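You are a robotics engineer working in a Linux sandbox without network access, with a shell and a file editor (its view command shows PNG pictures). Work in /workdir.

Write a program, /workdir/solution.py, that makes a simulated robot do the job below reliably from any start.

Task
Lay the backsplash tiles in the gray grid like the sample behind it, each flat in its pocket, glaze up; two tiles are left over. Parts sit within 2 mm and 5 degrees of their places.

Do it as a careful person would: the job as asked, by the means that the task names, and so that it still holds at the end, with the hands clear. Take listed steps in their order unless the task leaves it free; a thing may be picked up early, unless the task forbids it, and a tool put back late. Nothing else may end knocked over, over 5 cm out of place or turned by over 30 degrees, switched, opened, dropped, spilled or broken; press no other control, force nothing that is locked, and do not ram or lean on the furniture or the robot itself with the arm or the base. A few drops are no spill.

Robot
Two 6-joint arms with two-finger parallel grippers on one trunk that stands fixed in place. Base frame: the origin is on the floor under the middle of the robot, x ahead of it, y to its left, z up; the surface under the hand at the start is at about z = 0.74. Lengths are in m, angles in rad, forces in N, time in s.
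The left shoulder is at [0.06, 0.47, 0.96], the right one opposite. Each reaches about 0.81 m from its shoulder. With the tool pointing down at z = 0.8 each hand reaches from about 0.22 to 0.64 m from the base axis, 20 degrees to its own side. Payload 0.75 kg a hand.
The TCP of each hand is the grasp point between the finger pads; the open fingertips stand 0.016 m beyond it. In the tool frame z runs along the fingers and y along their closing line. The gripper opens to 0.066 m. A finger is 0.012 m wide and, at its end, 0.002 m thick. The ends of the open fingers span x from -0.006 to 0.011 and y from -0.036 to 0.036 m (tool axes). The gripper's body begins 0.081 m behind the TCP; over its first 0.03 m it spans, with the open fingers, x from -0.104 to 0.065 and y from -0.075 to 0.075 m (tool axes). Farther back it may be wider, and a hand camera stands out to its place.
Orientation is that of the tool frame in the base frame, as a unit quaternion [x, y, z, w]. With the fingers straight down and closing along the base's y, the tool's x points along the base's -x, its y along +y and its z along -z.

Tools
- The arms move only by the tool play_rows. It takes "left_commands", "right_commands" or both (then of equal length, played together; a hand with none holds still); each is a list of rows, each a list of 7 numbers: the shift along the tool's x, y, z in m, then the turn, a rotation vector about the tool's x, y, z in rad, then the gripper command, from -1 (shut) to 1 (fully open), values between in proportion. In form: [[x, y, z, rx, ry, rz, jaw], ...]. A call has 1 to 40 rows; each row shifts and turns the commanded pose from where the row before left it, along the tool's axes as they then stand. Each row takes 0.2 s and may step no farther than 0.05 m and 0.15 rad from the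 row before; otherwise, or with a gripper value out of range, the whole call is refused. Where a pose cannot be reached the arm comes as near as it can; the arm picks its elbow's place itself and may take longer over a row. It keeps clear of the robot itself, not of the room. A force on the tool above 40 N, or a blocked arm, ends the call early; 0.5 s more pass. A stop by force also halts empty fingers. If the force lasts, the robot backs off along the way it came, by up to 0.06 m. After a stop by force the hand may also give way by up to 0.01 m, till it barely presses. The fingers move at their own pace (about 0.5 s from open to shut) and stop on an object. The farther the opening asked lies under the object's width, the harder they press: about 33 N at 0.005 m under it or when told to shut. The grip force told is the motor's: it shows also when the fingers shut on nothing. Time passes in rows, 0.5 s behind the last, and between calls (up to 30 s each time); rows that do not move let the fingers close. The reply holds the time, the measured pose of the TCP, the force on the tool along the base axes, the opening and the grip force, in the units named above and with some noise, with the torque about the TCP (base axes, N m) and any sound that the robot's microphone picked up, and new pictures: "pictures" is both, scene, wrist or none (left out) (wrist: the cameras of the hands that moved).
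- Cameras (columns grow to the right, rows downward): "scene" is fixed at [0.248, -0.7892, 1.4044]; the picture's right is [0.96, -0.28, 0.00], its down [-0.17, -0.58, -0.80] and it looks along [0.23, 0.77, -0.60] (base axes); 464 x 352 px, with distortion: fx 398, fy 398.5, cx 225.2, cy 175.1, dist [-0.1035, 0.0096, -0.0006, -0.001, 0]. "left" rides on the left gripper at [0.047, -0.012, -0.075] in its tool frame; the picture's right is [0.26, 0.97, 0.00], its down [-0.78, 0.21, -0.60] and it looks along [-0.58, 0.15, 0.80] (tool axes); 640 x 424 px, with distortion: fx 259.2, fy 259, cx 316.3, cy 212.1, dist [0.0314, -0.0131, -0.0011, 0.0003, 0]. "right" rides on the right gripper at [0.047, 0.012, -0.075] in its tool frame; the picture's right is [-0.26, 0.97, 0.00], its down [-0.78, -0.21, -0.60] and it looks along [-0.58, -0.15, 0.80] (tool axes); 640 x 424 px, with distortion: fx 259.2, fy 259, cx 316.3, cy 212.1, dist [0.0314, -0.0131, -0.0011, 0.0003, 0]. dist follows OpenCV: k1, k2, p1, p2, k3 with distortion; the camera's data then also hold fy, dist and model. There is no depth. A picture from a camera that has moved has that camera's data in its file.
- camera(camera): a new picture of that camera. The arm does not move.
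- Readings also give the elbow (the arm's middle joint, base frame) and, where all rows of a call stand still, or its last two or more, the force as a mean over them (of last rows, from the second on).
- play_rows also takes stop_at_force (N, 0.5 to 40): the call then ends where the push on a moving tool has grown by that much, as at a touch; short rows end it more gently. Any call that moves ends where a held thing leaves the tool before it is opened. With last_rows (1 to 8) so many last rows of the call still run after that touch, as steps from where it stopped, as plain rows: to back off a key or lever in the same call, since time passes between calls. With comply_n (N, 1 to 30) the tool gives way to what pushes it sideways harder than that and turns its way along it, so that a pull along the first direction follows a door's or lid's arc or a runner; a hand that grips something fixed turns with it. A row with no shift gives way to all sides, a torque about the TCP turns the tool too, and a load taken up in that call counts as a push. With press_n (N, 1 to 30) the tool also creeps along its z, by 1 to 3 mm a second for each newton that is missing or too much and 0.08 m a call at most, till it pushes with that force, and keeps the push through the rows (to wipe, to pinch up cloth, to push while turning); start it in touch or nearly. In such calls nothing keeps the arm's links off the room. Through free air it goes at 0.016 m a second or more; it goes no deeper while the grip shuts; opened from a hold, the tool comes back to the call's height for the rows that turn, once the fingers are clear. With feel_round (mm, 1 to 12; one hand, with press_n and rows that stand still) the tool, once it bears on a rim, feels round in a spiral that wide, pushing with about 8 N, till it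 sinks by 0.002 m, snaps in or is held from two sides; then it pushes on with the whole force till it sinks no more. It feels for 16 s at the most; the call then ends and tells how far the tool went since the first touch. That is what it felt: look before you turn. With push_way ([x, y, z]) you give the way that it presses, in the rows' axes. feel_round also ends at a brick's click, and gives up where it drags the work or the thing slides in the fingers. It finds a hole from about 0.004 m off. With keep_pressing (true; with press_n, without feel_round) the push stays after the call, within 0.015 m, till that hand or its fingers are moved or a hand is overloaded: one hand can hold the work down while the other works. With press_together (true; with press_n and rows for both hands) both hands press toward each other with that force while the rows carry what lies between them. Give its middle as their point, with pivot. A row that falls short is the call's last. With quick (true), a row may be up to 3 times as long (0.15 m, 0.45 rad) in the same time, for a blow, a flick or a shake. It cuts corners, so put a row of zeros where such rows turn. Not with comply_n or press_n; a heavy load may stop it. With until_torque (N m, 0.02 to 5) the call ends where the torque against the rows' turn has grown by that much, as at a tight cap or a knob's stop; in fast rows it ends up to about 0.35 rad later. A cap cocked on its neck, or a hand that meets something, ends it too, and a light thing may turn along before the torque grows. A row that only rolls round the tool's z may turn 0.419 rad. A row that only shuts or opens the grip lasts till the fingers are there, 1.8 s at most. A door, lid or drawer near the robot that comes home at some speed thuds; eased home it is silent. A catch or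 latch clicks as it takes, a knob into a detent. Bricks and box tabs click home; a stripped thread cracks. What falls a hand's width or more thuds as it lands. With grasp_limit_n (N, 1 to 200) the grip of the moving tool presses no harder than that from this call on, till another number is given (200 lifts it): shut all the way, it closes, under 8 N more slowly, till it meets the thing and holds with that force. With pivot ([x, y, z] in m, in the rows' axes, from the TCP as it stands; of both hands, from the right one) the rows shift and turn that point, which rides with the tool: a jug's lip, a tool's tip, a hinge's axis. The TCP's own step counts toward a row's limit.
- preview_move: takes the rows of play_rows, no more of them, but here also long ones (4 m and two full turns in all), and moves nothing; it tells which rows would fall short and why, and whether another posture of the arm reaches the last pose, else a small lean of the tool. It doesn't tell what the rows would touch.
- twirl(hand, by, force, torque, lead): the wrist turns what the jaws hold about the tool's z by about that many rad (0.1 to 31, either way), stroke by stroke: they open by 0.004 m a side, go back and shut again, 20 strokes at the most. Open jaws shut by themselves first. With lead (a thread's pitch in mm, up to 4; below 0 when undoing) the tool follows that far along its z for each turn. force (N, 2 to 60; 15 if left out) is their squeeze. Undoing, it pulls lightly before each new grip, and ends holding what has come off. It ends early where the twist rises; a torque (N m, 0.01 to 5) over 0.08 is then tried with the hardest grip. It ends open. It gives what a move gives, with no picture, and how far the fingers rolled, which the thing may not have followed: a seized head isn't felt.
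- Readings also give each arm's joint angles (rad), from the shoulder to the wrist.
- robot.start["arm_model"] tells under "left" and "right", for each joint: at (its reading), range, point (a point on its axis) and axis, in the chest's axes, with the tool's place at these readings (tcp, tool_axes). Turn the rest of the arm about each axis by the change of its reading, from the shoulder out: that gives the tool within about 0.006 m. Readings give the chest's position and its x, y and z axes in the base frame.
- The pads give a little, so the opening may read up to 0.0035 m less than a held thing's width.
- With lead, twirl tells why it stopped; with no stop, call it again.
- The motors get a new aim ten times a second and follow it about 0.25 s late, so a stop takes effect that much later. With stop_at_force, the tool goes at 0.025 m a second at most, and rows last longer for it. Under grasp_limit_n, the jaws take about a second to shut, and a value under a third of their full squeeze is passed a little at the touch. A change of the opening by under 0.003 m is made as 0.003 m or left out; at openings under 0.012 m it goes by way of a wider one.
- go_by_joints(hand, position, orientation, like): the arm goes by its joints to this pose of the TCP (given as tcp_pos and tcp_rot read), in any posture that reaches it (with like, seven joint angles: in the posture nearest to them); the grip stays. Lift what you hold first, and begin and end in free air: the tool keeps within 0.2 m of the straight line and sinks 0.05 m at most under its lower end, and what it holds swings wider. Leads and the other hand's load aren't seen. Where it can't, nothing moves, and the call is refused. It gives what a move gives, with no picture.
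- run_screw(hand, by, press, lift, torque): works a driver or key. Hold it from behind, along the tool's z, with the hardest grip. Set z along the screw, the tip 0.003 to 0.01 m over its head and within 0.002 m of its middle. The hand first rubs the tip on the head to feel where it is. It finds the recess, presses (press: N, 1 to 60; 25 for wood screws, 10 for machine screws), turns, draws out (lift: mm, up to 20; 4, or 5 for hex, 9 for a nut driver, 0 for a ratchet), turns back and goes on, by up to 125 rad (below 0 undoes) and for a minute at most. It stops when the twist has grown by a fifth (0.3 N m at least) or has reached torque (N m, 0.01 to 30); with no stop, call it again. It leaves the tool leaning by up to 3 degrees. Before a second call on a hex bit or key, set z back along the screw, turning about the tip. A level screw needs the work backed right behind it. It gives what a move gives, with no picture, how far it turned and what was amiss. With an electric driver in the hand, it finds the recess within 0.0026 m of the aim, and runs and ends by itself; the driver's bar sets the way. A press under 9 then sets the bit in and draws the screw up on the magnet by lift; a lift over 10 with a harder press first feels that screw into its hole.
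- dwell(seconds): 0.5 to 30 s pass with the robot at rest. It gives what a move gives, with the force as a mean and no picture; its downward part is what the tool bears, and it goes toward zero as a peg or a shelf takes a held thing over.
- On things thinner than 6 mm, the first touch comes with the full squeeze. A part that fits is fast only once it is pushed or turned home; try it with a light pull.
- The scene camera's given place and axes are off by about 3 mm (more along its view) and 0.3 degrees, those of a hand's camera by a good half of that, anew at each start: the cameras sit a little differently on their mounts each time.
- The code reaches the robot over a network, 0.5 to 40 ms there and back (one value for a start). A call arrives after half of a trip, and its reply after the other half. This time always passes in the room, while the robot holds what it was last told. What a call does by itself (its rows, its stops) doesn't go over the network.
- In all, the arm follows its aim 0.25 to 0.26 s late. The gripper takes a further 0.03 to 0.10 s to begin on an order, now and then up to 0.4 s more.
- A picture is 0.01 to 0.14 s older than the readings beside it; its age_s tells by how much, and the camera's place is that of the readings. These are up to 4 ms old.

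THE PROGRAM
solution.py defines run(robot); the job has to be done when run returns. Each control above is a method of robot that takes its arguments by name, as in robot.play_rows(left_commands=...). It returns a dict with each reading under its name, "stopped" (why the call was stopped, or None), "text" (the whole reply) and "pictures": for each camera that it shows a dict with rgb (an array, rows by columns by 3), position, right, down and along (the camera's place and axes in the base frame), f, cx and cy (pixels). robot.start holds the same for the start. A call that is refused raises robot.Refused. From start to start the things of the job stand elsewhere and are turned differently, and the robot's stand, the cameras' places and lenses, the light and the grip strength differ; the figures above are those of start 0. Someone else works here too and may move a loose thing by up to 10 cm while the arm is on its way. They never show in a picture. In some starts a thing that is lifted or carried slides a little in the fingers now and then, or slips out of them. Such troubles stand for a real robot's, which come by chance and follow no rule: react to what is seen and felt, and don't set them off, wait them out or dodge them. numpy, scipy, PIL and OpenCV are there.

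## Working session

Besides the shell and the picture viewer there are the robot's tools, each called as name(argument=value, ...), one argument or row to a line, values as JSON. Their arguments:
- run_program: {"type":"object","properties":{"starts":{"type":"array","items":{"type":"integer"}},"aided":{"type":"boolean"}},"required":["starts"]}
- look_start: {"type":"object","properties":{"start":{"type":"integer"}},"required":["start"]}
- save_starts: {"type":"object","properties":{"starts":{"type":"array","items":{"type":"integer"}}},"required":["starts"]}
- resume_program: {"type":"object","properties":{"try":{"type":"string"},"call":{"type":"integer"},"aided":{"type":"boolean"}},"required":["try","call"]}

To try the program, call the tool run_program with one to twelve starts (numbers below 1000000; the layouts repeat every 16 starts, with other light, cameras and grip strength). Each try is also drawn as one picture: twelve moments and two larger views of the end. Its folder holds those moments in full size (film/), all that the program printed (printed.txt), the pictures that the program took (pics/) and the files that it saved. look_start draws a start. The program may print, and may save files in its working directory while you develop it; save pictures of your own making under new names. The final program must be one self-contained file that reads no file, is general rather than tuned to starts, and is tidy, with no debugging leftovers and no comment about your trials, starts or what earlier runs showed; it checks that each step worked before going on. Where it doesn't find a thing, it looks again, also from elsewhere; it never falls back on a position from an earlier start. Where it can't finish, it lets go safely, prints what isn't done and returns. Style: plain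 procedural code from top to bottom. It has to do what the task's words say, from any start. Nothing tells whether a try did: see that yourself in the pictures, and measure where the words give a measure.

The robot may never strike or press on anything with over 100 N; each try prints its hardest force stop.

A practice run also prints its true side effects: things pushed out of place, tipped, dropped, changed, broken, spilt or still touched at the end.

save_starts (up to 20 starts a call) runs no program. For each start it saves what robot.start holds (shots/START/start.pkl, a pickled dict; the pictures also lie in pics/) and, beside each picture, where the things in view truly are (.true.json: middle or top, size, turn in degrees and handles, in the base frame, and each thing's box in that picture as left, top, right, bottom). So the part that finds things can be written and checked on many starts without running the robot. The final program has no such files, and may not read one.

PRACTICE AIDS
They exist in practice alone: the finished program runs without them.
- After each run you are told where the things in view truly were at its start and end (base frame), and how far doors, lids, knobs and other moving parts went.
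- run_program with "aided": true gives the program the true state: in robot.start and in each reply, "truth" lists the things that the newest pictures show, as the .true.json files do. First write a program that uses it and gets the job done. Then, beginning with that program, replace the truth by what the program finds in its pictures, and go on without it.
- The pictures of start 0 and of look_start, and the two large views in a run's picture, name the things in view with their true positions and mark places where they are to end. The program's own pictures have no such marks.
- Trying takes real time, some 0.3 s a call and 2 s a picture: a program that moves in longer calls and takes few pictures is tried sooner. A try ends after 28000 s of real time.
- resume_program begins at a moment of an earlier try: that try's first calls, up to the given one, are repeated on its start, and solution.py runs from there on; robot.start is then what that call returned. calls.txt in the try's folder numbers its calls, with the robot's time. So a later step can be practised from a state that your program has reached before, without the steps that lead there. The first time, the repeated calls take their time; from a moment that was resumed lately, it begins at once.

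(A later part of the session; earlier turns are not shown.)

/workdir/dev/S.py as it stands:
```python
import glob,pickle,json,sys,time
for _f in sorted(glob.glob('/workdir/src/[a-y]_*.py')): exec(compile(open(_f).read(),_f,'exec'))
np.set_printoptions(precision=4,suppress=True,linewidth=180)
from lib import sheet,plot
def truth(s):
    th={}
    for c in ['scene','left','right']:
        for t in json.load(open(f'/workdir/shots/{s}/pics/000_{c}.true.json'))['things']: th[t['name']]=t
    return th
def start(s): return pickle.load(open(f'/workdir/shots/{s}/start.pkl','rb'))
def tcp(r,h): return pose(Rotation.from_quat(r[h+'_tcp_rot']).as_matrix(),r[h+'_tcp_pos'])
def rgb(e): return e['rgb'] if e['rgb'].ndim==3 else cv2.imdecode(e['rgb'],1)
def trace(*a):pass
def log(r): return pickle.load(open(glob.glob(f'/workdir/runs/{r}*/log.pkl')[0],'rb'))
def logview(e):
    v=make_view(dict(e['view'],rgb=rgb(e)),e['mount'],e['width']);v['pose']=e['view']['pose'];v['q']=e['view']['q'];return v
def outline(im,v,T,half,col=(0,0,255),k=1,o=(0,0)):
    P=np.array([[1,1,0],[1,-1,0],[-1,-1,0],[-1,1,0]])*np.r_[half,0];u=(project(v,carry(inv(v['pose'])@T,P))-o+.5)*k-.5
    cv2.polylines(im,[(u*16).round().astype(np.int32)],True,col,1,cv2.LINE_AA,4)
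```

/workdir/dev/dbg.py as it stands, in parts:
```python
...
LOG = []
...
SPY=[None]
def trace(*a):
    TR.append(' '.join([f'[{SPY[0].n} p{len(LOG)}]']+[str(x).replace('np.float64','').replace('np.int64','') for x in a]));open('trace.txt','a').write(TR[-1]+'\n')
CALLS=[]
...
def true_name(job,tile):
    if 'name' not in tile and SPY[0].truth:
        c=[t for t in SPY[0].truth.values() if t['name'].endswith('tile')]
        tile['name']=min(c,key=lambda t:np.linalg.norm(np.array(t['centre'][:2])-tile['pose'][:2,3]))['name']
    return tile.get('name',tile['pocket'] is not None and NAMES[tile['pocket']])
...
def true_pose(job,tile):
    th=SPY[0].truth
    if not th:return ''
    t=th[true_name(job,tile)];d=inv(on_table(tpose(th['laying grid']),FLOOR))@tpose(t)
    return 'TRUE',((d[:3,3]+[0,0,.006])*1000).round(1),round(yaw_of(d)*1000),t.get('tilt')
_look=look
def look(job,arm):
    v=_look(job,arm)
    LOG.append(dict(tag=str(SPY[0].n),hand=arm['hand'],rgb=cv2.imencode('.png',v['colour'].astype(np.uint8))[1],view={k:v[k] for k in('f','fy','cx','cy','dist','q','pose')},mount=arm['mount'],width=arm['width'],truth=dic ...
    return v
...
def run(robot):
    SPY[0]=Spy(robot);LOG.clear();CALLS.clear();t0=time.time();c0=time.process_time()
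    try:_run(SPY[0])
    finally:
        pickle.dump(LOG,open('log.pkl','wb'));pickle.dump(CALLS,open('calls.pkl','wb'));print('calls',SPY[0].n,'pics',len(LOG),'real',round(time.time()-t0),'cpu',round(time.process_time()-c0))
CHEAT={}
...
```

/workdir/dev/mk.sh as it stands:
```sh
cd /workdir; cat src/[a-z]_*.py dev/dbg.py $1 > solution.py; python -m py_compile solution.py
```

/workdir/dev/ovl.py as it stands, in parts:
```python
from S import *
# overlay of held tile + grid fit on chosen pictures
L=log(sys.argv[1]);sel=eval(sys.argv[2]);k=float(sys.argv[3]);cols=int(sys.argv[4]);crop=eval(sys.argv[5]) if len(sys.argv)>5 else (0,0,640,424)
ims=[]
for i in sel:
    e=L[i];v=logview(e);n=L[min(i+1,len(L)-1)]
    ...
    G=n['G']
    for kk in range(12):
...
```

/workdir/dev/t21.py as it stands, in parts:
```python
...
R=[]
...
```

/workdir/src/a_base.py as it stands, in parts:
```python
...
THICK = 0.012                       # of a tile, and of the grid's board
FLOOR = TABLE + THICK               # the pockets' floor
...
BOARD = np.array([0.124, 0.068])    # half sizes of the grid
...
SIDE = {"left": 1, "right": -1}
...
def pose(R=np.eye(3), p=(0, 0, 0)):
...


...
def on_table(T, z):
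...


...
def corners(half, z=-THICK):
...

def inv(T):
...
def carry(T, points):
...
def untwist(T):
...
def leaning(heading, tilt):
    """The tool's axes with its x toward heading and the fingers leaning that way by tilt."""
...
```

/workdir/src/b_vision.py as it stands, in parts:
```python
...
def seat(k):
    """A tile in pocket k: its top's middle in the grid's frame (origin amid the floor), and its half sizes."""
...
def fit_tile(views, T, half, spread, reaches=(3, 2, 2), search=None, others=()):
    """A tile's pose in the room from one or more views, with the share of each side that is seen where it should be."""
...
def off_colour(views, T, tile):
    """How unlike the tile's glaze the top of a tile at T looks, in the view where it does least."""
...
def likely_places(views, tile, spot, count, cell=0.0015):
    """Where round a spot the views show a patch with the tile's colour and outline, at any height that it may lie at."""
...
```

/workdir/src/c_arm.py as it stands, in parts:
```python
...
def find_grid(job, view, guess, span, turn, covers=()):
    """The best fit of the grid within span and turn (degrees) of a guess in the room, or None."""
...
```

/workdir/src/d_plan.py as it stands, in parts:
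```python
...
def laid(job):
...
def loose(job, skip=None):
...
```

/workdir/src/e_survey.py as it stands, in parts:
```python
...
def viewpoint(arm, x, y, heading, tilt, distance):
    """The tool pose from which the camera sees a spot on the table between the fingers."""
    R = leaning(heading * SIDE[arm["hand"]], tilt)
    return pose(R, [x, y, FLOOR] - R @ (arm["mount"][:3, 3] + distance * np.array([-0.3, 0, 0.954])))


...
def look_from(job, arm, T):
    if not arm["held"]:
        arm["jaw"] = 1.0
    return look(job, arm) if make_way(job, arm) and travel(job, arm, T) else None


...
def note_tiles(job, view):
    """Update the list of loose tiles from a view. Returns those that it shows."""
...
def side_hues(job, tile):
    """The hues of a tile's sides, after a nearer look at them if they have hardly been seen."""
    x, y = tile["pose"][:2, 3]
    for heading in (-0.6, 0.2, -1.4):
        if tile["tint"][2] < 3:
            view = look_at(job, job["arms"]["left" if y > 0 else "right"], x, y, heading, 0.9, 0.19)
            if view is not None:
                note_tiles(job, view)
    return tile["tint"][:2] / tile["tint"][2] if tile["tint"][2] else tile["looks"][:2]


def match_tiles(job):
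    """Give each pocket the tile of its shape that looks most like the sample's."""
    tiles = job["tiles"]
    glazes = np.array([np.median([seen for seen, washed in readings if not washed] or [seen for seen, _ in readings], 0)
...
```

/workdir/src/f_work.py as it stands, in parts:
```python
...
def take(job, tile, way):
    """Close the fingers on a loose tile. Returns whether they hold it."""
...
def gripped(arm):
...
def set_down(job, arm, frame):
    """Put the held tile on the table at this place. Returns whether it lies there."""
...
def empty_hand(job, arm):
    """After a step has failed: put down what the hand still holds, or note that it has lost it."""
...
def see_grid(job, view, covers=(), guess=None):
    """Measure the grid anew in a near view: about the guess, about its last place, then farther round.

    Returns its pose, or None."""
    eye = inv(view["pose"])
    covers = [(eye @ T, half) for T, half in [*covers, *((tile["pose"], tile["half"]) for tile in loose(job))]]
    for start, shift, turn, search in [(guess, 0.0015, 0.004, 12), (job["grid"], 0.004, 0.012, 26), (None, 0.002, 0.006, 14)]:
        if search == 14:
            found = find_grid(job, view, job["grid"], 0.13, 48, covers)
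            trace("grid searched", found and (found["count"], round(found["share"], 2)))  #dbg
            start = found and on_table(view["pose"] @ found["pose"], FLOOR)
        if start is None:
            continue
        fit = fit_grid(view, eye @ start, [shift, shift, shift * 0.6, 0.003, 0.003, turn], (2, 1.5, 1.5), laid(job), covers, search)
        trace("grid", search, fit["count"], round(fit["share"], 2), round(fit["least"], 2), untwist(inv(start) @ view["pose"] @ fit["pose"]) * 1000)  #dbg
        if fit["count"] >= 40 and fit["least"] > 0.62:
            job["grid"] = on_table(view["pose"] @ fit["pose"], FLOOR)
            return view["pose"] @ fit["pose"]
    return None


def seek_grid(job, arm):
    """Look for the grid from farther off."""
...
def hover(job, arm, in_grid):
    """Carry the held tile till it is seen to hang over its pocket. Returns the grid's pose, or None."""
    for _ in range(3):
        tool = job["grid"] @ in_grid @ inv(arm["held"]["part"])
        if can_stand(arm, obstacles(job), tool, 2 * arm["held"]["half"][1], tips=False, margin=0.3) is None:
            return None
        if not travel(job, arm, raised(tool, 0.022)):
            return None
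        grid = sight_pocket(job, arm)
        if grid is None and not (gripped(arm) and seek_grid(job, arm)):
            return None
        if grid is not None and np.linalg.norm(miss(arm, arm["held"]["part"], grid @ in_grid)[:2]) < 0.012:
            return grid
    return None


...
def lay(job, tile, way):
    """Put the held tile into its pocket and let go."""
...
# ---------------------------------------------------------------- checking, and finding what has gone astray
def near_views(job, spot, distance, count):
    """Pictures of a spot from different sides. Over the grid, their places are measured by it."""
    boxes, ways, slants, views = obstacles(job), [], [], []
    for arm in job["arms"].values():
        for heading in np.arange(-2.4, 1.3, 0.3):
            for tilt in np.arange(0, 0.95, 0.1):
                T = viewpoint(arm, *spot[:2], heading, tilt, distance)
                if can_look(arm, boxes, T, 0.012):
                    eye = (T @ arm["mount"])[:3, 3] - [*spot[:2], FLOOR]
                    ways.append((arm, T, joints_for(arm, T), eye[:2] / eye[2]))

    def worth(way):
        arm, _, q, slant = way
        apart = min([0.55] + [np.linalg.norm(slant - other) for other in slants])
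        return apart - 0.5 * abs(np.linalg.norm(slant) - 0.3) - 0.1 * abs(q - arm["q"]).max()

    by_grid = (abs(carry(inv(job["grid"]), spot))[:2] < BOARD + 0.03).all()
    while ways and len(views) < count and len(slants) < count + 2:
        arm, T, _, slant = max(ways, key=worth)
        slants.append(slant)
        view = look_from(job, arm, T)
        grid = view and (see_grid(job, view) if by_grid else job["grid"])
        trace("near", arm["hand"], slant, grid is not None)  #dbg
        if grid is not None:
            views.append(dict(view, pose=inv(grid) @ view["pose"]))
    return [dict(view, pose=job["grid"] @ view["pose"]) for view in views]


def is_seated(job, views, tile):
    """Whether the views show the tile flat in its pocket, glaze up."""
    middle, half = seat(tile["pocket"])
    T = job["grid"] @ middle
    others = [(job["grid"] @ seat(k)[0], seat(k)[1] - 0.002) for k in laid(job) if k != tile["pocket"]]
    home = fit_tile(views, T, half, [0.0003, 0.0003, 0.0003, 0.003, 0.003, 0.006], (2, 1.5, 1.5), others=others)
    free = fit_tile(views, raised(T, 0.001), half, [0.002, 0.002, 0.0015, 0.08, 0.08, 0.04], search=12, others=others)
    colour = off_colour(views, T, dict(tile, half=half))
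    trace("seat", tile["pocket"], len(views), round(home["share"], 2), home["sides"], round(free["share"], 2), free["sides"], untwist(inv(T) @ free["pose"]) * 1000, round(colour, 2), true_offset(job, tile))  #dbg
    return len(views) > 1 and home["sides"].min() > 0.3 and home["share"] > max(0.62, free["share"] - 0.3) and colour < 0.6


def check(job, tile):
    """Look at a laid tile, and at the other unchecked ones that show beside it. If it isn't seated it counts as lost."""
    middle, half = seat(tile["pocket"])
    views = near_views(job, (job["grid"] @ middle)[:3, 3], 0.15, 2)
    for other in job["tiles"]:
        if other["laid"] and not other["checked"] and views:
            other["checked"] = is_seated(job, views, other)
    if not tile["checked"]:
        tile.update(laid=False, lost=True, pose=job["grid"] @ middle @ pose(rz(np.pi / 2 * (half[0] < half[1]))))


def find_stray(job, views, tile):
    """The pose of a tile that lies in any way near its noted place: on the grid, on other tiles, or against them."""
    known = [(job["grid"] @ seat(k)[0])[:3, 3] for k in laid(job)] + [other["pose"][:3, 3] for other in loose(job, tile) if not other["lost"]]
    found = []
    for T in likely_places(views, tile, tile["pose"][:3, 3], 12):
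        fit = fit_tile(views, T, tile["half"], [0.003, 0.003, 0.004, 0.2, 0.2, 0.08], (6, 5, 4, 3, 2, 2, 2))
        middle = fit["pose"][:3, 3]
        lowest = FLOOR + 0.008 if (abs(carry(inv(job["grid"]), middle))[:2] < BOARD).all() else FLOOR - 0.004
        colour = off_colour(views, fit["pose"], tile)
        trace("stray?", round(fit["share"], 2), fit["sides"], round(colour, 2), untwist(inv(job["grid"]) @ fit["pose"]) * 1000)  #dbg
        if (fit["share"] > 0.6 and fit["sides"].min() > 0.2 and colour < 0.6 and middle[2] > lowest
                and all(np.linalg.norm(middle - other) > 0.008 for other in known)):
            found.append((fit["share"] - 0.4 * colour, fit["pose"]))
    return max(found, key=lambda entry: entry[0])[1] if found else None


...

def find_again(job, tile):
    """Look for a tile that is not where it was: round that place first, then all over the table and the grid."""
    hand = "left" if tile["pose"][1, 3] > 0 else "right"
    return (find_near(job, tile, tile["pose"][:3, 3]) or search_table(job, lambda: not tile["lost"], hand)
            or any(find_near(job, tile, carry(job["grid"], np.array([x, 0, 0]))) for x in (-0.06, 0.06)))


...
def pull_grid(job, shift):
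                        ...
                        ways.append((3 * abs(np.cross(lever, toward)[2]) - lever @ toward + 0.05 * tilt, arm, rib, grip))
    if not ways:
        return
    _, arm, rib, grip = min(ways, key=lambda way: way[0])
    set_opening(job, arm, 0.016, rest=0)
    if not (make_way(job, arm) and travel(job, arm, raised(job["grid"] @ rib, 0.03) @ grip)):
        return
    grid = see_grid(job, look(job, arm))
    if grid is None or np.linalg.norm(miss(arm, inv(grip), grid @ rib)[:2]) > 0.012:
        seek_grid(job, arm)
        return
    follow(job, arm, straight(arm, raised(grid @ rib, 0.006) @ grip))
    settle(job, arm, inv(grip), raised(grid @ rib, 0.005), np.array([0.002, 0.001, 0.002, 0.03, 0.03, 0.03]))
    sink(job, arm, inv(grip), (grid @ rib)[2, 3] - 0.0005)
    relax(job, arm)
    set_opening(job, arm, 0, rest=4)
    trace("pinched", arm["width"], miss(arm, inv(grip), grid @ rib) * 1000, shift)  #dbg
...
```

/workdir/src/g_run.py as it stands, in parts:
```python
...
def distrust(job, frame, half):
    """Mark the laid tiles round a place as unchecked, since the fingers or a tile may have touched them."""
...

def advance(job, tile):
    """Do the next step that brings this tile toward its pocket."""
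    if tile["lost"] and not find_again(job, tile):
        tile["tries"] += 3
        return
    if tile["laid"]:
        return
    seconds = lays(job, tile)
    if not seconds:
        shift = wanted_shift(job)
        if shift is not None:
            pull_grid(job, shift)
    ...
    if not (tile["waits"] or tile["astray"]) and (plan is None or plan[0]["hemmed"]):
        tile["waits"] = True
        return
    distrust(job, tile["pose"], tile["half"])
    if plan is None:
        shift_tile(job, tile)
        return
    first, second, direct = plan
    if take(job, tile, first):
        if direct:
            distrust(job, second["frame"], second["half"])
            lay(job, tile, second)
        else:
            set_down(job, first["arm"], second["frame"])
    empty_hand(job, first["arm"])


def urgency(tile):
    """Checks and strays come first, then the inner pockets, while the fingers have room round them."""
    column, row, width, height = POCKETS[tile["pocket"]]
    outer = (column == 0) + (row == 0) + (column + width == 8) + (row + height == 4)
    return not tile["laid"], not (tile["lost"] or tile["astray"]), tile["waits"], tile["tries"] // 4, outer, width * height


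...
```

```bash
cd /workdir; awk -F'[][ ]' '$2>=1920 && $2<=2110' runs/019_start9/trace.txt | grep -v -E "travel|stray\?|seat " | cut -c1-170 | sed 's/array//g' | head -120
```

```text
[1920 p444] grid 26 314 0.91 0.9 [-0.62  0.3  -0.04  0.03  0.68 -2.11]
[1920 p444] near right [-0.19 -0.24] True
[1920 p444] stray [ -45.47  -30.89   25.19    9.41   -3.03 3136.61] ('TRUE', ([-45.2, -31.3,  24. ]), 0, 0)
[1920 p444] ===== large cream tile True ('left', ([0.04, 0.03]), 0, (0.2), (2.0), True)
[1925 p445] first False 0.76 [1.   0.92 0.1  0.92] [ 1.3   0.04  1.55 -0.39  2.32  1.65]
[1927 p446] second 0.82 [1.   0.96 0.4  0.85] [ 0.79 -0.26 -0.4  -3.55 15.21  1.78]
[1929 p446] settled 1 [ 0.19  0.05 -0.12  3.37  3.95  1.47]
[1931 p446] down 0.014 [ 0.54 -0.04  1.74  1.71 -0.37  3.88]
[1933 p446] shut 0.0519 28.0 [ 0.66  0.41  2.14  1.01 -0.41  6.59]
[1936 p447] held 0.95 [1.   0.69 1.   0.69] [  0.45  -0.03   0.63   0.85 -19.35   2.1 ]
[1936 p447] grid 26 34 0.88 0.61 [ 0.86 -0.3   0.31 -0.05  0.81  2.19]
[1936 p447] grid searched None
[1960 p454] held 0.75 [0.   0.77 1.   0.77] [ 0.21  0.25 -2.64  3.42 -0.48  1.15]
[1964 p454] set down [-0.07  0.38 -2.28  2.03 -3.86  4.88]
[1969 p455] grid 26 91 0.97 0.83 [ 0.72 -0.45  0.38  0.44  0.97  1.6 ]
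[1969 p455] near left [0.07 0.3 ] True
[1972 p456] grid 26 94 0.92 0.9 [ 0.1  -0.04  0.53  0.92  0.27  0.28]
[1972 p456] near left [-0.23 -0.21] True
[1975 p457] grid 26 209 0.94 0.89 [-0.21  0.2   0.29  2.89  2.23 -0.45]
[1975 p457] near left [0.15 0.26] True
[1980 p458] grid 26 181 0.94 0.92 [-0.61 -0.11  0.44  0.6  -0.51 -3.2 ]
[1980 p458] near right [-0.19 -0.24] True
[1983 p459] grid 26 261 0.92 0.88 [-0.28 -0.07 -0.08 -0.07 -0.36 -1.35]
[1983 p459] near right [-0.19 -0.24] True
[1986 p460] grid 26 187 0.9 0.81 [ 0.9   0.86 -0.26 -0.59 -1.16  3.63]
[1986 p460] near right [-0.07  0.31] True
[1989 p461] grid 26 241 0.94 0.91 [-0.43 -0.76  0.29  0.59  0.09  0.93]
[1989 p461] near right [ 0.07 -0.3 ] True
[1994 p462] grid 26 215 0.86 0.82 [ 0.23  0.2  -0.06 -0.3   1.25  0.69]
[1994 p462] near left [-0.11  0.28] True
[1997 p463] grid 26 285 0.94 0.93 [ 0.29 -0.13  0.38 -0.45  3.25 -0.8 ]
[1997 p463] near left [-0.11  0.28] True
[2002 p464] grid 26 278 0.98 0.97 [-1.18 -0.54  0.15 -0.4  -0.21 -1.08]
[2002 p464] near right [-0.11 -0.28] True
[2005 p465] grid 26 329 0.99 0.96 [ 0.44  0.34  1.08  3.1   1.84 -0.55]
[2005 p465] near right [ 0.34 -0.58] True
[2008 p466] grid 26 407 0.94 0.9 [-0.61  0.15  0.47  1.97 -1.22  4.31]
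[2008 p466] near right [ 0.15 -0.26] True
[2013 p467] grid 26 229 0.86 0.8 [ 1.24  0.16  0.38  0.58  0.8  -2.77]
[2013 p467] near left [-0.11  0.28] True
[2016 p468] grid 26 226 0.93 0.9 [ 0.36  0.04  0.51  2.73  0.44 -0.59]
[2016 p468] near left [0.34 0.58] True
[2016 p468] ===== large cream tile False ('left', ([0.04, 0.03]), 0, (0.2), (2.5), True)
[2019 p469] first True 0.97 [0.6  1.   1.   0.54] [ 3.47  0.62  2.68 -0.61  1.02 -2.95]
[2021 p470] second 0.92 [0.55 0.96 1.   0.77] [ 2.55 -0.29  0.6  -4.16  5.92 -2.39]
[2023 p470] settled 1 [  0.19   0.21  -0.68  -0.58 -15.37   0.9 ]
[2025 p470] down 0.014 [  0.18  -0.     1.62   1.31 -15.85   1.3 ]
[2027 p470] shut 0.0519 28.1 [  0.49  -0.54   1.84  -0.55 -17.39  -1.18]
[2035 p471] grid 26 86 0.79 0.66 [-0.27 -0.15  0.72  0.89  0.06  0.29]
[2035 p471] near left [0.15 0.26] True
[2038 p472] grid 26 97 0.87 0.84 [-0.02  0.12  0.79  1.29 -0.45  1.25]
[2038 p472] near left [-0.23 -0.21] True
[2041 p473] grid 26 272 0.86 0.84 [-0.05 -0.02  0.38 -0.56  4.49 -1.2 ]
[2041 p473] near left [-0.02  0.3 ] True
[2046 p474] grid 26 254 0.85 0.83 [-0.51 -0.19 -0.23  1.27 -0.93 -4.2 ]
[2046 p474] near right [-0.19 -0.24] True
[2049 p475] grid 26 234 0.85 0.84 [-0.07  0.16  0.21 -2.22  0.86  0.67]
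[2049 p475] near right [-0.11 -0.28] True
[2054 p476] grid 26 158 0.86 0.84 [ 0.53 -0.18  0.28  0.74  0.36  3.26]
[2054 p476] near left [-0.11  0.28] True
[2057 p477] grid 26 218 0.81 0.79 [0.1  0.2  0.22 0.5  0.37 0.82]
[2057 p477] near left [-0.11  0.28] True
[2062 p478] grid 26 297 0.85 0.81 [-0.91 -0.09  0.21  0.78  3.12 -3.2 ]
[2062 p478] near right [-0.11 -0.28] True
[2065 p479] grid 26 397 0.89 0.83 [-0.16 -0.15  0.9   2.66  2.16  3.62]
[2065 p479] near right [ 0.34 -0.58] True
[2065 p479] stray [ -45.58  -92.07    7.09   16.37 -352.22 3022.66] ('TRUE', ([-44.8, -91.2,   7. ]), -87, 13)
[2065 p479] ===== large cream tile True ('right', ([0.04, 0.03]), 0, (1.1), (3.0), True)
[2068 p480] first False 1.0 [1. 1. 1. 1.] [ 0.49 -1.16  0.66  0.97 -6.02 -6.15]
[2070 p481] second 1.0 [0.9 1.  1.  1. ] [ 0.15 -0.93 -0.69 -1.42  0.91 -5.22]
[2073 p481] settled 2 [ 1.2   0.89 -0.34  5.98  3.38  2.74]
[2074 p481] down 0.014 [ 1.77  1.12  1.34  9.39 -2.07  1.27]
[2076 p481] shut 0.0519 27.4 [ 2.79  1.17  2.22  6.99 -7.09  5.75]
[2079 p482] held 1.0 [0.1  0.77 1.   0.62] [-0.25  0.05  0.6   0.87 -1.   -0.58]
[2079 p482] grid 26 249 0.98 0.92 [ 0.74  0.43  0.79  2.59 -5.15 -1.47]
[2085 p482] unsettled [-0.81  1.1  -0.28 -4.68  2.1   0.73]
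[2087 p482] settled 1 [-0.16 -0.51  2.03 -6.37 -0.13 -5.42]
[2088 p483] held 0.8 [0.   0.54 1.   0.54] [-0.47  0.02 -0.49  0.59 17.2  -3.29]
[2088 p483] grid 12 199 0.9 0.84 [-0.11 -0.28  0.34  0.23  0.34  0.49]
[2095 p483] settled 7 [ -0.15   0.13  -0.53  -4.06 -13.84  -6.59]
[2095 p483] over 0 0.0018 [ -0.85   0.72  -8.03  -4.06 -13.84  -6.59] [ 0.21 -0.18] [0.73 1.11 0.75 0.27 1.   2.27] ('TRUE', ([-1. ,  0.1,  7. ]), (1.0), 3)
[2101 p483] landed [ -0.23   1.25  -2.97  -8.6  -15.57  -4.61] 1.4 ('TRUE', ([-1. ,  0.1,  2. ]), (1.0), 4)
[2103 p483] released 1 0.0549 ('TRUE', ([-1. ,  0.1, -0. ]), (0.0), 0)
[2107 p484] grid 26 351 0.93 0.89 [-0.57  0.07  0.27  1.93  0.26 -1.18]
[2107 p484] near right [-0.02 -0.3 ] True
```

```bash
cd /workdir; awk -F'[][ ]' '$2>=959 && $2<=990' runs/019_start9/trace.txt | grep -v -E "travel|stray\?|seat " | cut -c1-190 | sed 's/array//g'; echo;  awk -F'[][ ]' '$2>=1230' runs/019_start13/trace.txt | grep -E "=====|DROPPED|MISLAID|\] stray |shift|released|blocked|again|seen " | cut -c1-170| sed 's/array//g'; python dev/t21.py 019
```

```text
[959 p227] grid 26 335 0.82 0.77 [0.87 0.06 1.51 0.61 1.42 2.15]
[959 p227] near right [ 0.34 -0.58] True
[959 p227] stray [ -34.48   20.48   19.07 -167.43  -58.   1794.27] ('TRUE', ([-34.5,  19.8,  22. ]), 227, 16)
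[959 p227] ===== square teal tile True ('right', ([0.03, 0.03]), 0, (0.8), (0.9), True)
[963 p228] first False 0.79 [0.3 0.9 0.4 1. ] [ -0.2   -0.73   1.7  -14.14 -18.43 -17.75]
[965 p229] second 0.81 [0.4  0.95 0.6  1.  ] [  0.3    0.25  -0.29 -14.11 -26.16 -20.48]
[966 p229] settled 0 [ 1.19 -0.54 -0.76  3.31 -5.62 -2.94]
[967 p229] down 0.014 [ 0.61 -1.04  0.01  4.52 -8.21 -1.  ]
[969 p229] shut 0.0522 28.3 [-0.08 -2.84 -0.53 -2.36 -3.39 -5.89]
[972 p230] held 0.74 [0.7 0.6 0.5 0.7] [ 0.89 -0.16  2.13 -0.34  1.49 -2.34]
[972 p230] grid 26 246 0.96 0.94 [ 0.19 -0.15 -0.08  2.93 -0.66 -2.05]
[974 p230] settled 1 [ 0.55  0.27 -0.14 -1.87 -0.71  3.22]
[975 p230] settled 0 [ 0.52 -0.55 -0.3  -2.81 -2.29 -0.17]
[976 p231] held 0.68 [0.7 0.7 0.4 0.5] [ 0.94 -0.07  1.97 -0.12  4.73  0.47]
[976 p231] held 0.79 [0.8 0.7 0.5 0.7] [ 1.06 -0.16  2.76 -1.64 18.19  1.88]
[976 p231] grid 12 204 0.91 0.88 [-0.27  0.12  0.22 -0.92  0.67 -0.41]
[982 p231] settled 6 [  0.01   0.3   -1.07  -3.99 -18.27   0.68]
[982 p231] over 0 0.0018 [ -0.65  -0.76  -8.57  -3.99 -18.27   0.68] [0.17 0.27] [ 0.87  0.85  1.25 -0.53  0.91 -1.88] ('TRUE', ([-1.1,  0.6,  9. ]), (0.0), 6)
[985 p231] landed [  0.68   1.47  -2.32   5.93 -24.1    5.07] 1.6 ('TRUE', ([ 1.2, -1.1,  3. ]), (0.0), 6)
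[987 p231] released 1 0.0547 ('TRUE', ([ 4.1, -0.6,  2. ]), (-1.0), 5)

[1257 p271] MISLAID True short black tile ('TRUE', ([ 3.1, -1.4,  4. ]), (0.0), 0)
[1259 p271] released 1 0.0262 ('TRUE', ([ 3.1, -1.4,  4. ]), (0.0), 0)
[1289 p278] stray [  87.22   40.48   16.97   -0.93  -12.89 3139.35] ('TRUE', ([87.1, 40.6, 16. ]), 0, 0)
[1289 p278] ===== short black tile True ('right', ([0.01, 0.03]), (1.2), (1.3), (1.0), True)
[1315 p282] released 1 0.0545 ('TRUE', ([ 0.2,  0.6, -0. ]), (0.0), 0)
[1322 p284] ===== short white tile False ('right', ([0.01, 0.03]), 0, (0.0), (0.0), False)
[1341 p287] ===== short white tile False ('left', ([0.01, 0.03]), 0, (0.1), (0.1), True)
[1372 p291] released 0 0.0585 ('TRUE', ([ 0.6, -0.6, -0. ]), (-0.0), 0)
[1385 p295] ===== large cream tile False ('right', ([0.04, 0.03]), 0, (0.0), (0.0), False)
[1406 p298] ===== large cream tile False ('left', ([0.04, 0.03]), 0, (0.3), (1.1), True)
[1442 p302] MISLAID True large cream tile ('TRUE', ([-2.3, -1.1,  4. ]), (0.0), 1)
[1444 p302] released 1 0.055 ('TRUE', ([-2.2,  1.1,  2. ]), (0.0), 3)
[1476 p311] stray [ -71.7    28.54   14.31   68.67   -4.5  3135.06] ('TRUE', ([-72.2,  29.1,  14. ]), 0, 3)
[1476 p311] ===== large cream tile True ('left', ([0.04, 0.03]), 2, (2.3), (1.6), True)
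[1504 p317] ===== large cream tile True ('left', ([0.04, 0.03]), 2, (2.3), (1.5), True)
[1536 p321] released 1 0.055 ('TRUE', ([ 1. ,  1.2, -0. ]), (0.0), 0)Traceback (most recent call last):
  File "/workdir/dev/t21.py", line 11, in <module>
    R.append([A[2][2],'landed' in n,*(B[:2]-pred),*sl,B[2],int(l.split('over ')[1].split()[1]),*(A[0][:2]-(A[0][2]+3.5)*sl),*B[:2]])
                                                           ~~~^^^^^^^^^^^^^^^^^^^^^^^^^^^^^^^^
ValueError: invalid literal for int() with base 10: '0.001'
```

```bash
cd /workdir/dev; sed -i "s/int(l.split('over ')\[1\].split()\[1\])/float(l.split('over ')[1].split()[1])/" t21.py; python t21.py 019; python ovl.py 019_start9 "[447,448,482,483]" 1.2 2; grep -h "\] grid " ../runs/01[69]*/trace.txt | awk '$4!="searched"{print $5}' | sort -n | head -40 | tr '\n' ' '
```

```text
0 0.7 0 landed nan slope nan radial drift ok nan nan blocked [] tan nan
0.7 0.85 2 landed 1.0 slope 0.28 radial drift ok -0.28 0.99 blocked [] tan 0.35
0.85 1 4 landed 1.0 slope 0.32 radial drift ok -0.73 0.67 blocked [] tan 0.23
1 1.2 11 landed 0.73 slope 0.31 radial drift ok -1.12 0.57 blocked [-0.1 -1.  -1. ] tan 0.49
1.2 1.5 22 landed 0.82 slope 0.34 radial drift ok -0.62 0.49 blocked [-1.2 -0.8 -1.4 -1.2] tan 0.51
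1.5 3 13 landed 0.85 slope 0.38 radial drift ok -0.59 0.47 blocked [-1.2 -2.4] tan 0.37
32 34 35 40 45 45 53 55 57 57 57 58 62 62 63 63 64 66 66 66 67 67 68 68 68 70 70 70 71 71 71 71 71 72 73 73 74 75 76 76 /workdir/dev/t21.py:15: RuntimeWarning: Mean of empty slice.
  print(a,b,m.sum(),'landed',R[m,1].mean().round(2),'slope',np.linalg.norm(R[m,4:6],axis=1).mean().round(2),'radial drift ok',rad[ok].mean().round(2),rad[ok].std().round(2),'blocked',rad[~ok].round(1),'tan',tan.std().round(2))
numpy/_core/_methods.py:144: RuntimeWarning: invalid value encountered in scalar divide
  ret = ret.dtype.type(ret / rcount)
numpy/_core/_methods.py:222: RuntimeWarning: Degrees of freedom <= 0 for slice
  ret = _var(a, axis=axis, dtype=dtype, out=out, ddof=ddof,
numpy/_core/_methods.py:180: RuntimeWarning: invalid value encountered in divide
  arrmean = um.true_divide(arrmean, div, out=arrmean,
numpy/_core/_methods.py:214: RuntimeWarning: invalid value encountered in scalar divide
  ret = ret.dtype.type(ret / rcount)
```

View /workdir/dev/m.png

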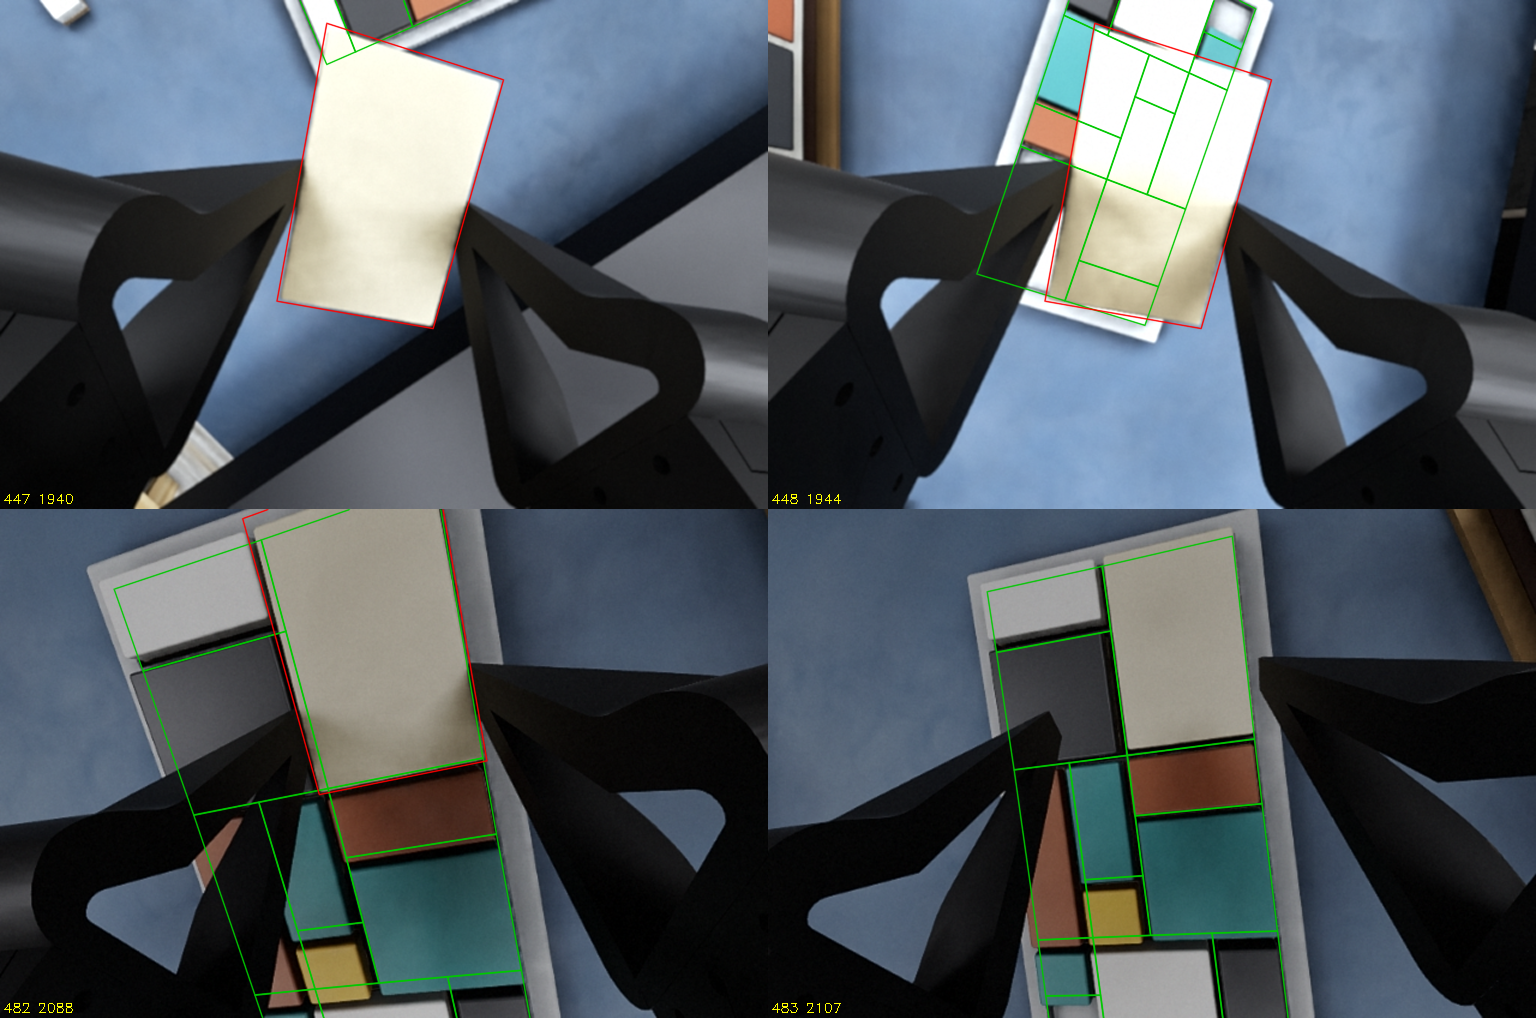

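```bash
cd /workdir; python - <<'EOF'
def sub(path, old, new, count=1):
    s=open(path).read(); assert s.count(old)>=1,(path,old); assert count!=1 or s.count(old)==1,(path,old,s.count(old)); open(path,'w').write(s.replace(old,new))
sub('src/e_survey.py','''    R = leaning(heading * SIDE[arm["hand"]], tilt)
    return pose(R, [x, y, FLOOR] - R @ (arm["mount"][:3, 3] + distance * np.array([-0.3, 0, 0.954])))
''','''    R, eye = leaning(heading * SIDE[arm["hand"]], tilt), arm["mount"][:3, 3]
    ray = [0.02, 0, 0.016] - eye
    return pose(R, [x, y, FLOOR] - R @ (eye + distance * ray / np.linalg.norm(ray)))
''')
sub('src/e_survey.py','''    if not arm["held"]:
        arm["jaw"] = 1.0
    return look(job, arm) if make_way''','''    arm["jaw"] = 1.0
    return look(job, arm) if make_way''')
sub('src/f_work.py','''        if fit["count"] >= 40 and fit["least"] > 0.62:''','''        if fit["count"] >= 24 and (fit["least"] > 0.62 or fit["share"] > 0.82):''')
sub('src/f_work.py','''        if view is not None:
            covers = [(inv(arm["mount"]) @ arm["held"]["part"], arm["held"]["half"])] if arm["held"] else []
            fit = find_grid(job, view, job["grid"], 0.16, 180, covers)
            if fit:
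                job["grid"] = on_table(view["pose"] @ fit["pose"], FLOOR)
                return True
    return False
''','''        fit = view and find_grid(job, view, job["grid"], 0.16, 180)
        if fit:
            job["grid"] = on_table(view["pose"] @ fit["pose"], FLOOR)
            return True
    return False
''')
sub('src/f_work.py','''        if grid is None and not (gripped(arm) and seek_grid(job, arm)):
            return None
        if grid is not None and np.linalg.norm(''','''        if grid is None or np.linalg.norm(''')
sub('src/f_work.py','''def near_views(job, spot, distance, count):
    """Pictures of a spot from different sides.''','''def near_views(job, spot, distance):
    """Pictures of a spot from three sides.''')
sub('src/f_work.py','len(views) < count and len(slants) < count + 2','len(views) < 3 and len(slants) < 5')
sub('src/f_work.py','''    colour = off_colour(views, T, dict(tile, half=half))
''','''    colour = off_colour(views, T, dict(tile, half=half))
    trace_seat(job, views, tile)  #dbg
''')
sub('src/f_work.py','''    return len(views) > 1 and home["sides"].min() > 0.3 and home["share"] > max(0.62, free["share"] - 0.3) and colour < 0.6''','''    return home["sides"].min() > 0.3 and home["share"] > max(0.7, free["share"] - 0.2) and colour < 0.6''')
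sub('src/f_work.py','''    views = near_views(job, (job["grid"] @ middle)[:3, 3], 0.15, 2)
    for other in job["tiles"]:
        if other["laid"] and not other["checked"] and views:''','''    views = near_views(job, (job["grid"] @ middle)[:3, 3], 0.16)
    for other in job["tiles"]:
        if other["laid"] and not other["checked"] and len(views) > 1:''')
s=open('src/f_work.py').read()
a=s.index('def find_stray(');b=s.index('def find_again(')
s=s[:a]+'''def over_board(job, point, margin=0.0):
    return (abs(carry(inv(job["grid"]), point))[:2] < BOARD + margin).all()


def find_stray(job, views, tile, spot):
    """The pose of a tile that lies in any way near a spot: on the grid, on other tiles, or against them. Or None."""
    known = [(job["grid"] @ seat(k)[0])[:3, 3] for k in laid(job)] + [other["pose"][:3, 3] for other in loose(job, tile) if not other["lost"]]
    found = []
    for T in likely_places(views, tile, spot, 12):
        fit = fit_tile(views, T, tile["half"], [0.003, 0.003, 0.004, 0.2, 0.2, 0.08], (6, 5, 4, 3, 2, 2, 2))
        middle, colour = fit["pose"][:3, 3], off_colour(views, fit["pose"], tile)
        trace("stray?", round(fit["share"], 2), fit["sides"], round(colour, 2), untwist(inv(job["grid"]) @ fit["pose"]) * 1000)  #dbg
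        if (fit["share"] > 0.65 and fit["sides"].min() > 0.2 and colour < 0.5
                and middle[2] > FLOOR + (THICK - 0.001 if over_board(job, middle) else -0.004)
                and all(np.linalg.norm(middle - other) > 0.008 for other in known)):
            found.append((fit["share"] - 0.4 * colour, fit["pose"]))
    return max(found, key=lambda entry: entry[0])[1] if found else None


def find_near(job, tile, spot):
    """Look for a lost tile round a spot. Returns whether it is found, be it in its pocket after all."""
    views = near_views(job, spot, 0.18)
    for view in views:
        note_tiles(job, view)
    if not tile["lost"] or len(views) < 2:
        return not tile["lost"]
    seated = is_seated(job, views, tile)
    if not seated:
        T = find_stray(job, views, tile, spot)
        trace_stray(job, views, tile, spot, T)  #dbg
        if T is None:
            return False
        middle, half = seat(tile["pocket"])
        points = carry(inv(job["grid"] @ middle) @ T, corners(tile["half"], 0))
        seated = abs(abs(points[:, :2]) - half).max() < 0.0013 and points[:, 2].max() < 0.003
        tile["pose"] = T
    tile.update(lost=False, astray=not seated, laid=seated, checked=seated)
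    return True


'''+s[b:]
s=s.replace('''    by_grid = (abs(carry(inv(job["grid"]), spot))[:2] < BOARD + 0.03).all()
''','')
s=s.replace('see_grid(job, view) if by_grid else job["grid"]','see_grid(job, view) if over_board(job, spot, 0.03) else job["grid"]')
a=s.index('def over_board(');b=s.index('def find_stray(');ob=s[a:b];s=s[:a]+s[b:]
s=s.replace('def near_views(',ob+'def near_views(')
open('src/f_work.py','w').write(s)

sub('src/g_run.py','''    if take(job, tile, first):
        if direct:
            distrust(job, second["frame"], second["half"])
            lay(job, tile, second)
        else:
            set_down(job, first["arm"], second["frame"])
    empty_hand(job, first["arm"])
''','''    taken = take(job, tile, first)
    if taken and direct:
        distrust(job, second["frame"], second["half"])
        lay(job, tile, second)
    elif taken:
        set_down(job, first["arm"], second["frame"])
    empty_hand(job, first["arm"])
    if tile["laid"]:
        check(job, tile)
    elif taken and direct and not tile["lost"]:
        seek_grid(job, first["arm"])
''')
sub('src/g_run.py','''            advance(job, tile)
            if tile["laid"] and not tile["checked"]:
                check(job, tile)
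''','''            advance(job, tile)
''')
sub('src/g_run.py','''Checks and strays come first,''','''Strays and checks come first,''')
sub('src/g_run.py','''return not tile["laid"], not (tile["lost"] or tile["astray"]), tile''','''return not (tile["lost"] or tile["astray"]), not tile["laid"], tile''')
sub('dev/dbg.py','_look=look','''EVENTS=[]
def _snap(job,views,tile):
    return dict(views=[(v['index'],v['pose']) for v in views],G=job['grid'],pocket=tile['pocket'],truth=dict(SPY[0].truth),name=true_name(job,tile),n=SPY[0].n,tiles=[{k:t.get(k) for k in('pose','half','pocket','laid','looks','shade','lost','astray','checked','name')} for t in job['tiles']])
def trace_seat(job,views,tile): EVENTS.append(dict(_snap(job,views,tile),kind='seat'))
def trace_stray(job,views,tile,spot,T):
    EVENTS.append(dict(_snap(job,views,tile),kind='stray',spot=spot,T=T));trace("stray", T is not None and untwist(inv(job["grid"]) @ T) * 1000, true_pose(job, tile))
_look=look''')
sub('dev/dbg.py',"    v=_look(job,arm)\n","    v=_look(job,arm);v['index']=len(LOG)\n")
sub('dev/dbg.py',"LOG.clear();","LOG.clear();EVENTS.clear();")
sub('dev/dbg.py',"pickle.dump(CALLS,","pickle.dump(EVENTS,open('events.pkl','wb'));pickle.dump(CALLS,")
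EOF
grep -h "stray?" runs/019*/trace.txt | awk '{print $4}' | sort -n | uniq -c | tail -45 | awk '{printf "%s:%s ",$2,$1}'; echo; sed -n '/^def hover/,/^def offside/p' src/f_work.py; sh dev/mk.sh
```

```text
0.53:7 0.54:7 0.55:10 0.56:7 0.57:8 0.58:24 0.59:11 0.6:8 0.61:9 0.62:12 0.63:7 0.64:8 0.65:4 0.66:4 0.67:8 0.68:5 0.69:8 0.7:8 0.71:9 0.72:1 0.73:9 0.74:16 0.75:10 0.76:10 0.77:8 0.78:8 0.79:15 0.8:3 0.81:9 0.82:3 0.83:2 0.84:6 0.85:6 0.86:6 0.87:11 0.88:4 0.89:6 0.9:1 0.92:1 0.94:1 0.95:1 0.96:4 0.98:11 0.99:19 1.0:40 
def hover(job, arm, in_grid):
    """Carry the held tile till it is seen to hang over its pocket. Returns the grid's pose, or None."""
    for _ in range(3):
        tool = job["grid"] @ in_grid @ inv(arm["held"]["part"])
        if can_stand(arm, obstacles(job), tool, 2 * arm["held"]["half"][1], tips=False, margin=0.3) is None:
            return None
        if not travel(job, arm, raised(tool, 0.022)):
            return None
        grid = sight_pocket(job, arm)
        if grid is None or np.linalg.norm(miss(arm, arm["held"]["part"], grid @ in_grid)[:2]) < 0.012:
            return grid
    return None


def offside(arm, frame):
```

```bash
cd /workdir; ls; ls src dev; wc -l src/*; cat dev/mk.sh dev/final.sh
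```

```text
__pycache__
dev
pics
runs
shots
solution.py
src
src_016
src_old
start0
dev:
S.py
a.png
an1.py
an2.py
an3.py
b.png
c1.png
c2.png
c3.png
calls.py
camerr.py
crop.py
dbg.py
drop.py
e2.py
e3.py
e4.py
e5.py
e6.py
e7.py
e8.py
exphead.py
fake.py
final.sh
fing.py
fit1.py
fmask.py
fmask2.py
hd.py
kfit.py
kfit2.py
kin.py
lib.py
m.png
m2.png
mk.sh
mont.py
ov.py
ovl.py
prof.png
prof.py
reach.py
resid.py
sc0.png
sc1.png
sc2.png
sc3.png
show.py
startposes.pkl
summ.py
t1.py
t10.py
t11.py
t12.py
t13.py
t14.py
t15.py
t16.py
t17.py
t18.py
t19.py
t2.py
t20.py
t21.py
t22.py
t23.py
t24.py
t25.py
t3.py
t4.py
t5.py
t6.py
t7.py
t8.py
t9.py
tr_004_start0.pkl
tr_004_start12.pkl
track.py
tri.py
vis.py
x.py
xhead.py

src:
a_base.py
b_vision.py
c_arm.py
d_plan.py
e_survey.py
f_work.py
g_run.py
  131 src/a_base.py
  494 src/b_vision.py
  255 src/c_arm.py
  253 src/d_plan.py
  213 src/e_survey.py
  448 src/f_work.py
   92 src/g_run.py
 1886 total
cd /workdir; cat src/[a-z]_*.py dev/dbg.py $1 > solution.py; python -m py_compile solution.py
cd /workdir; cat src/[a-z]_*.py | grep -v '#dbg' > solution.py; python -m py_compile solution.py
```

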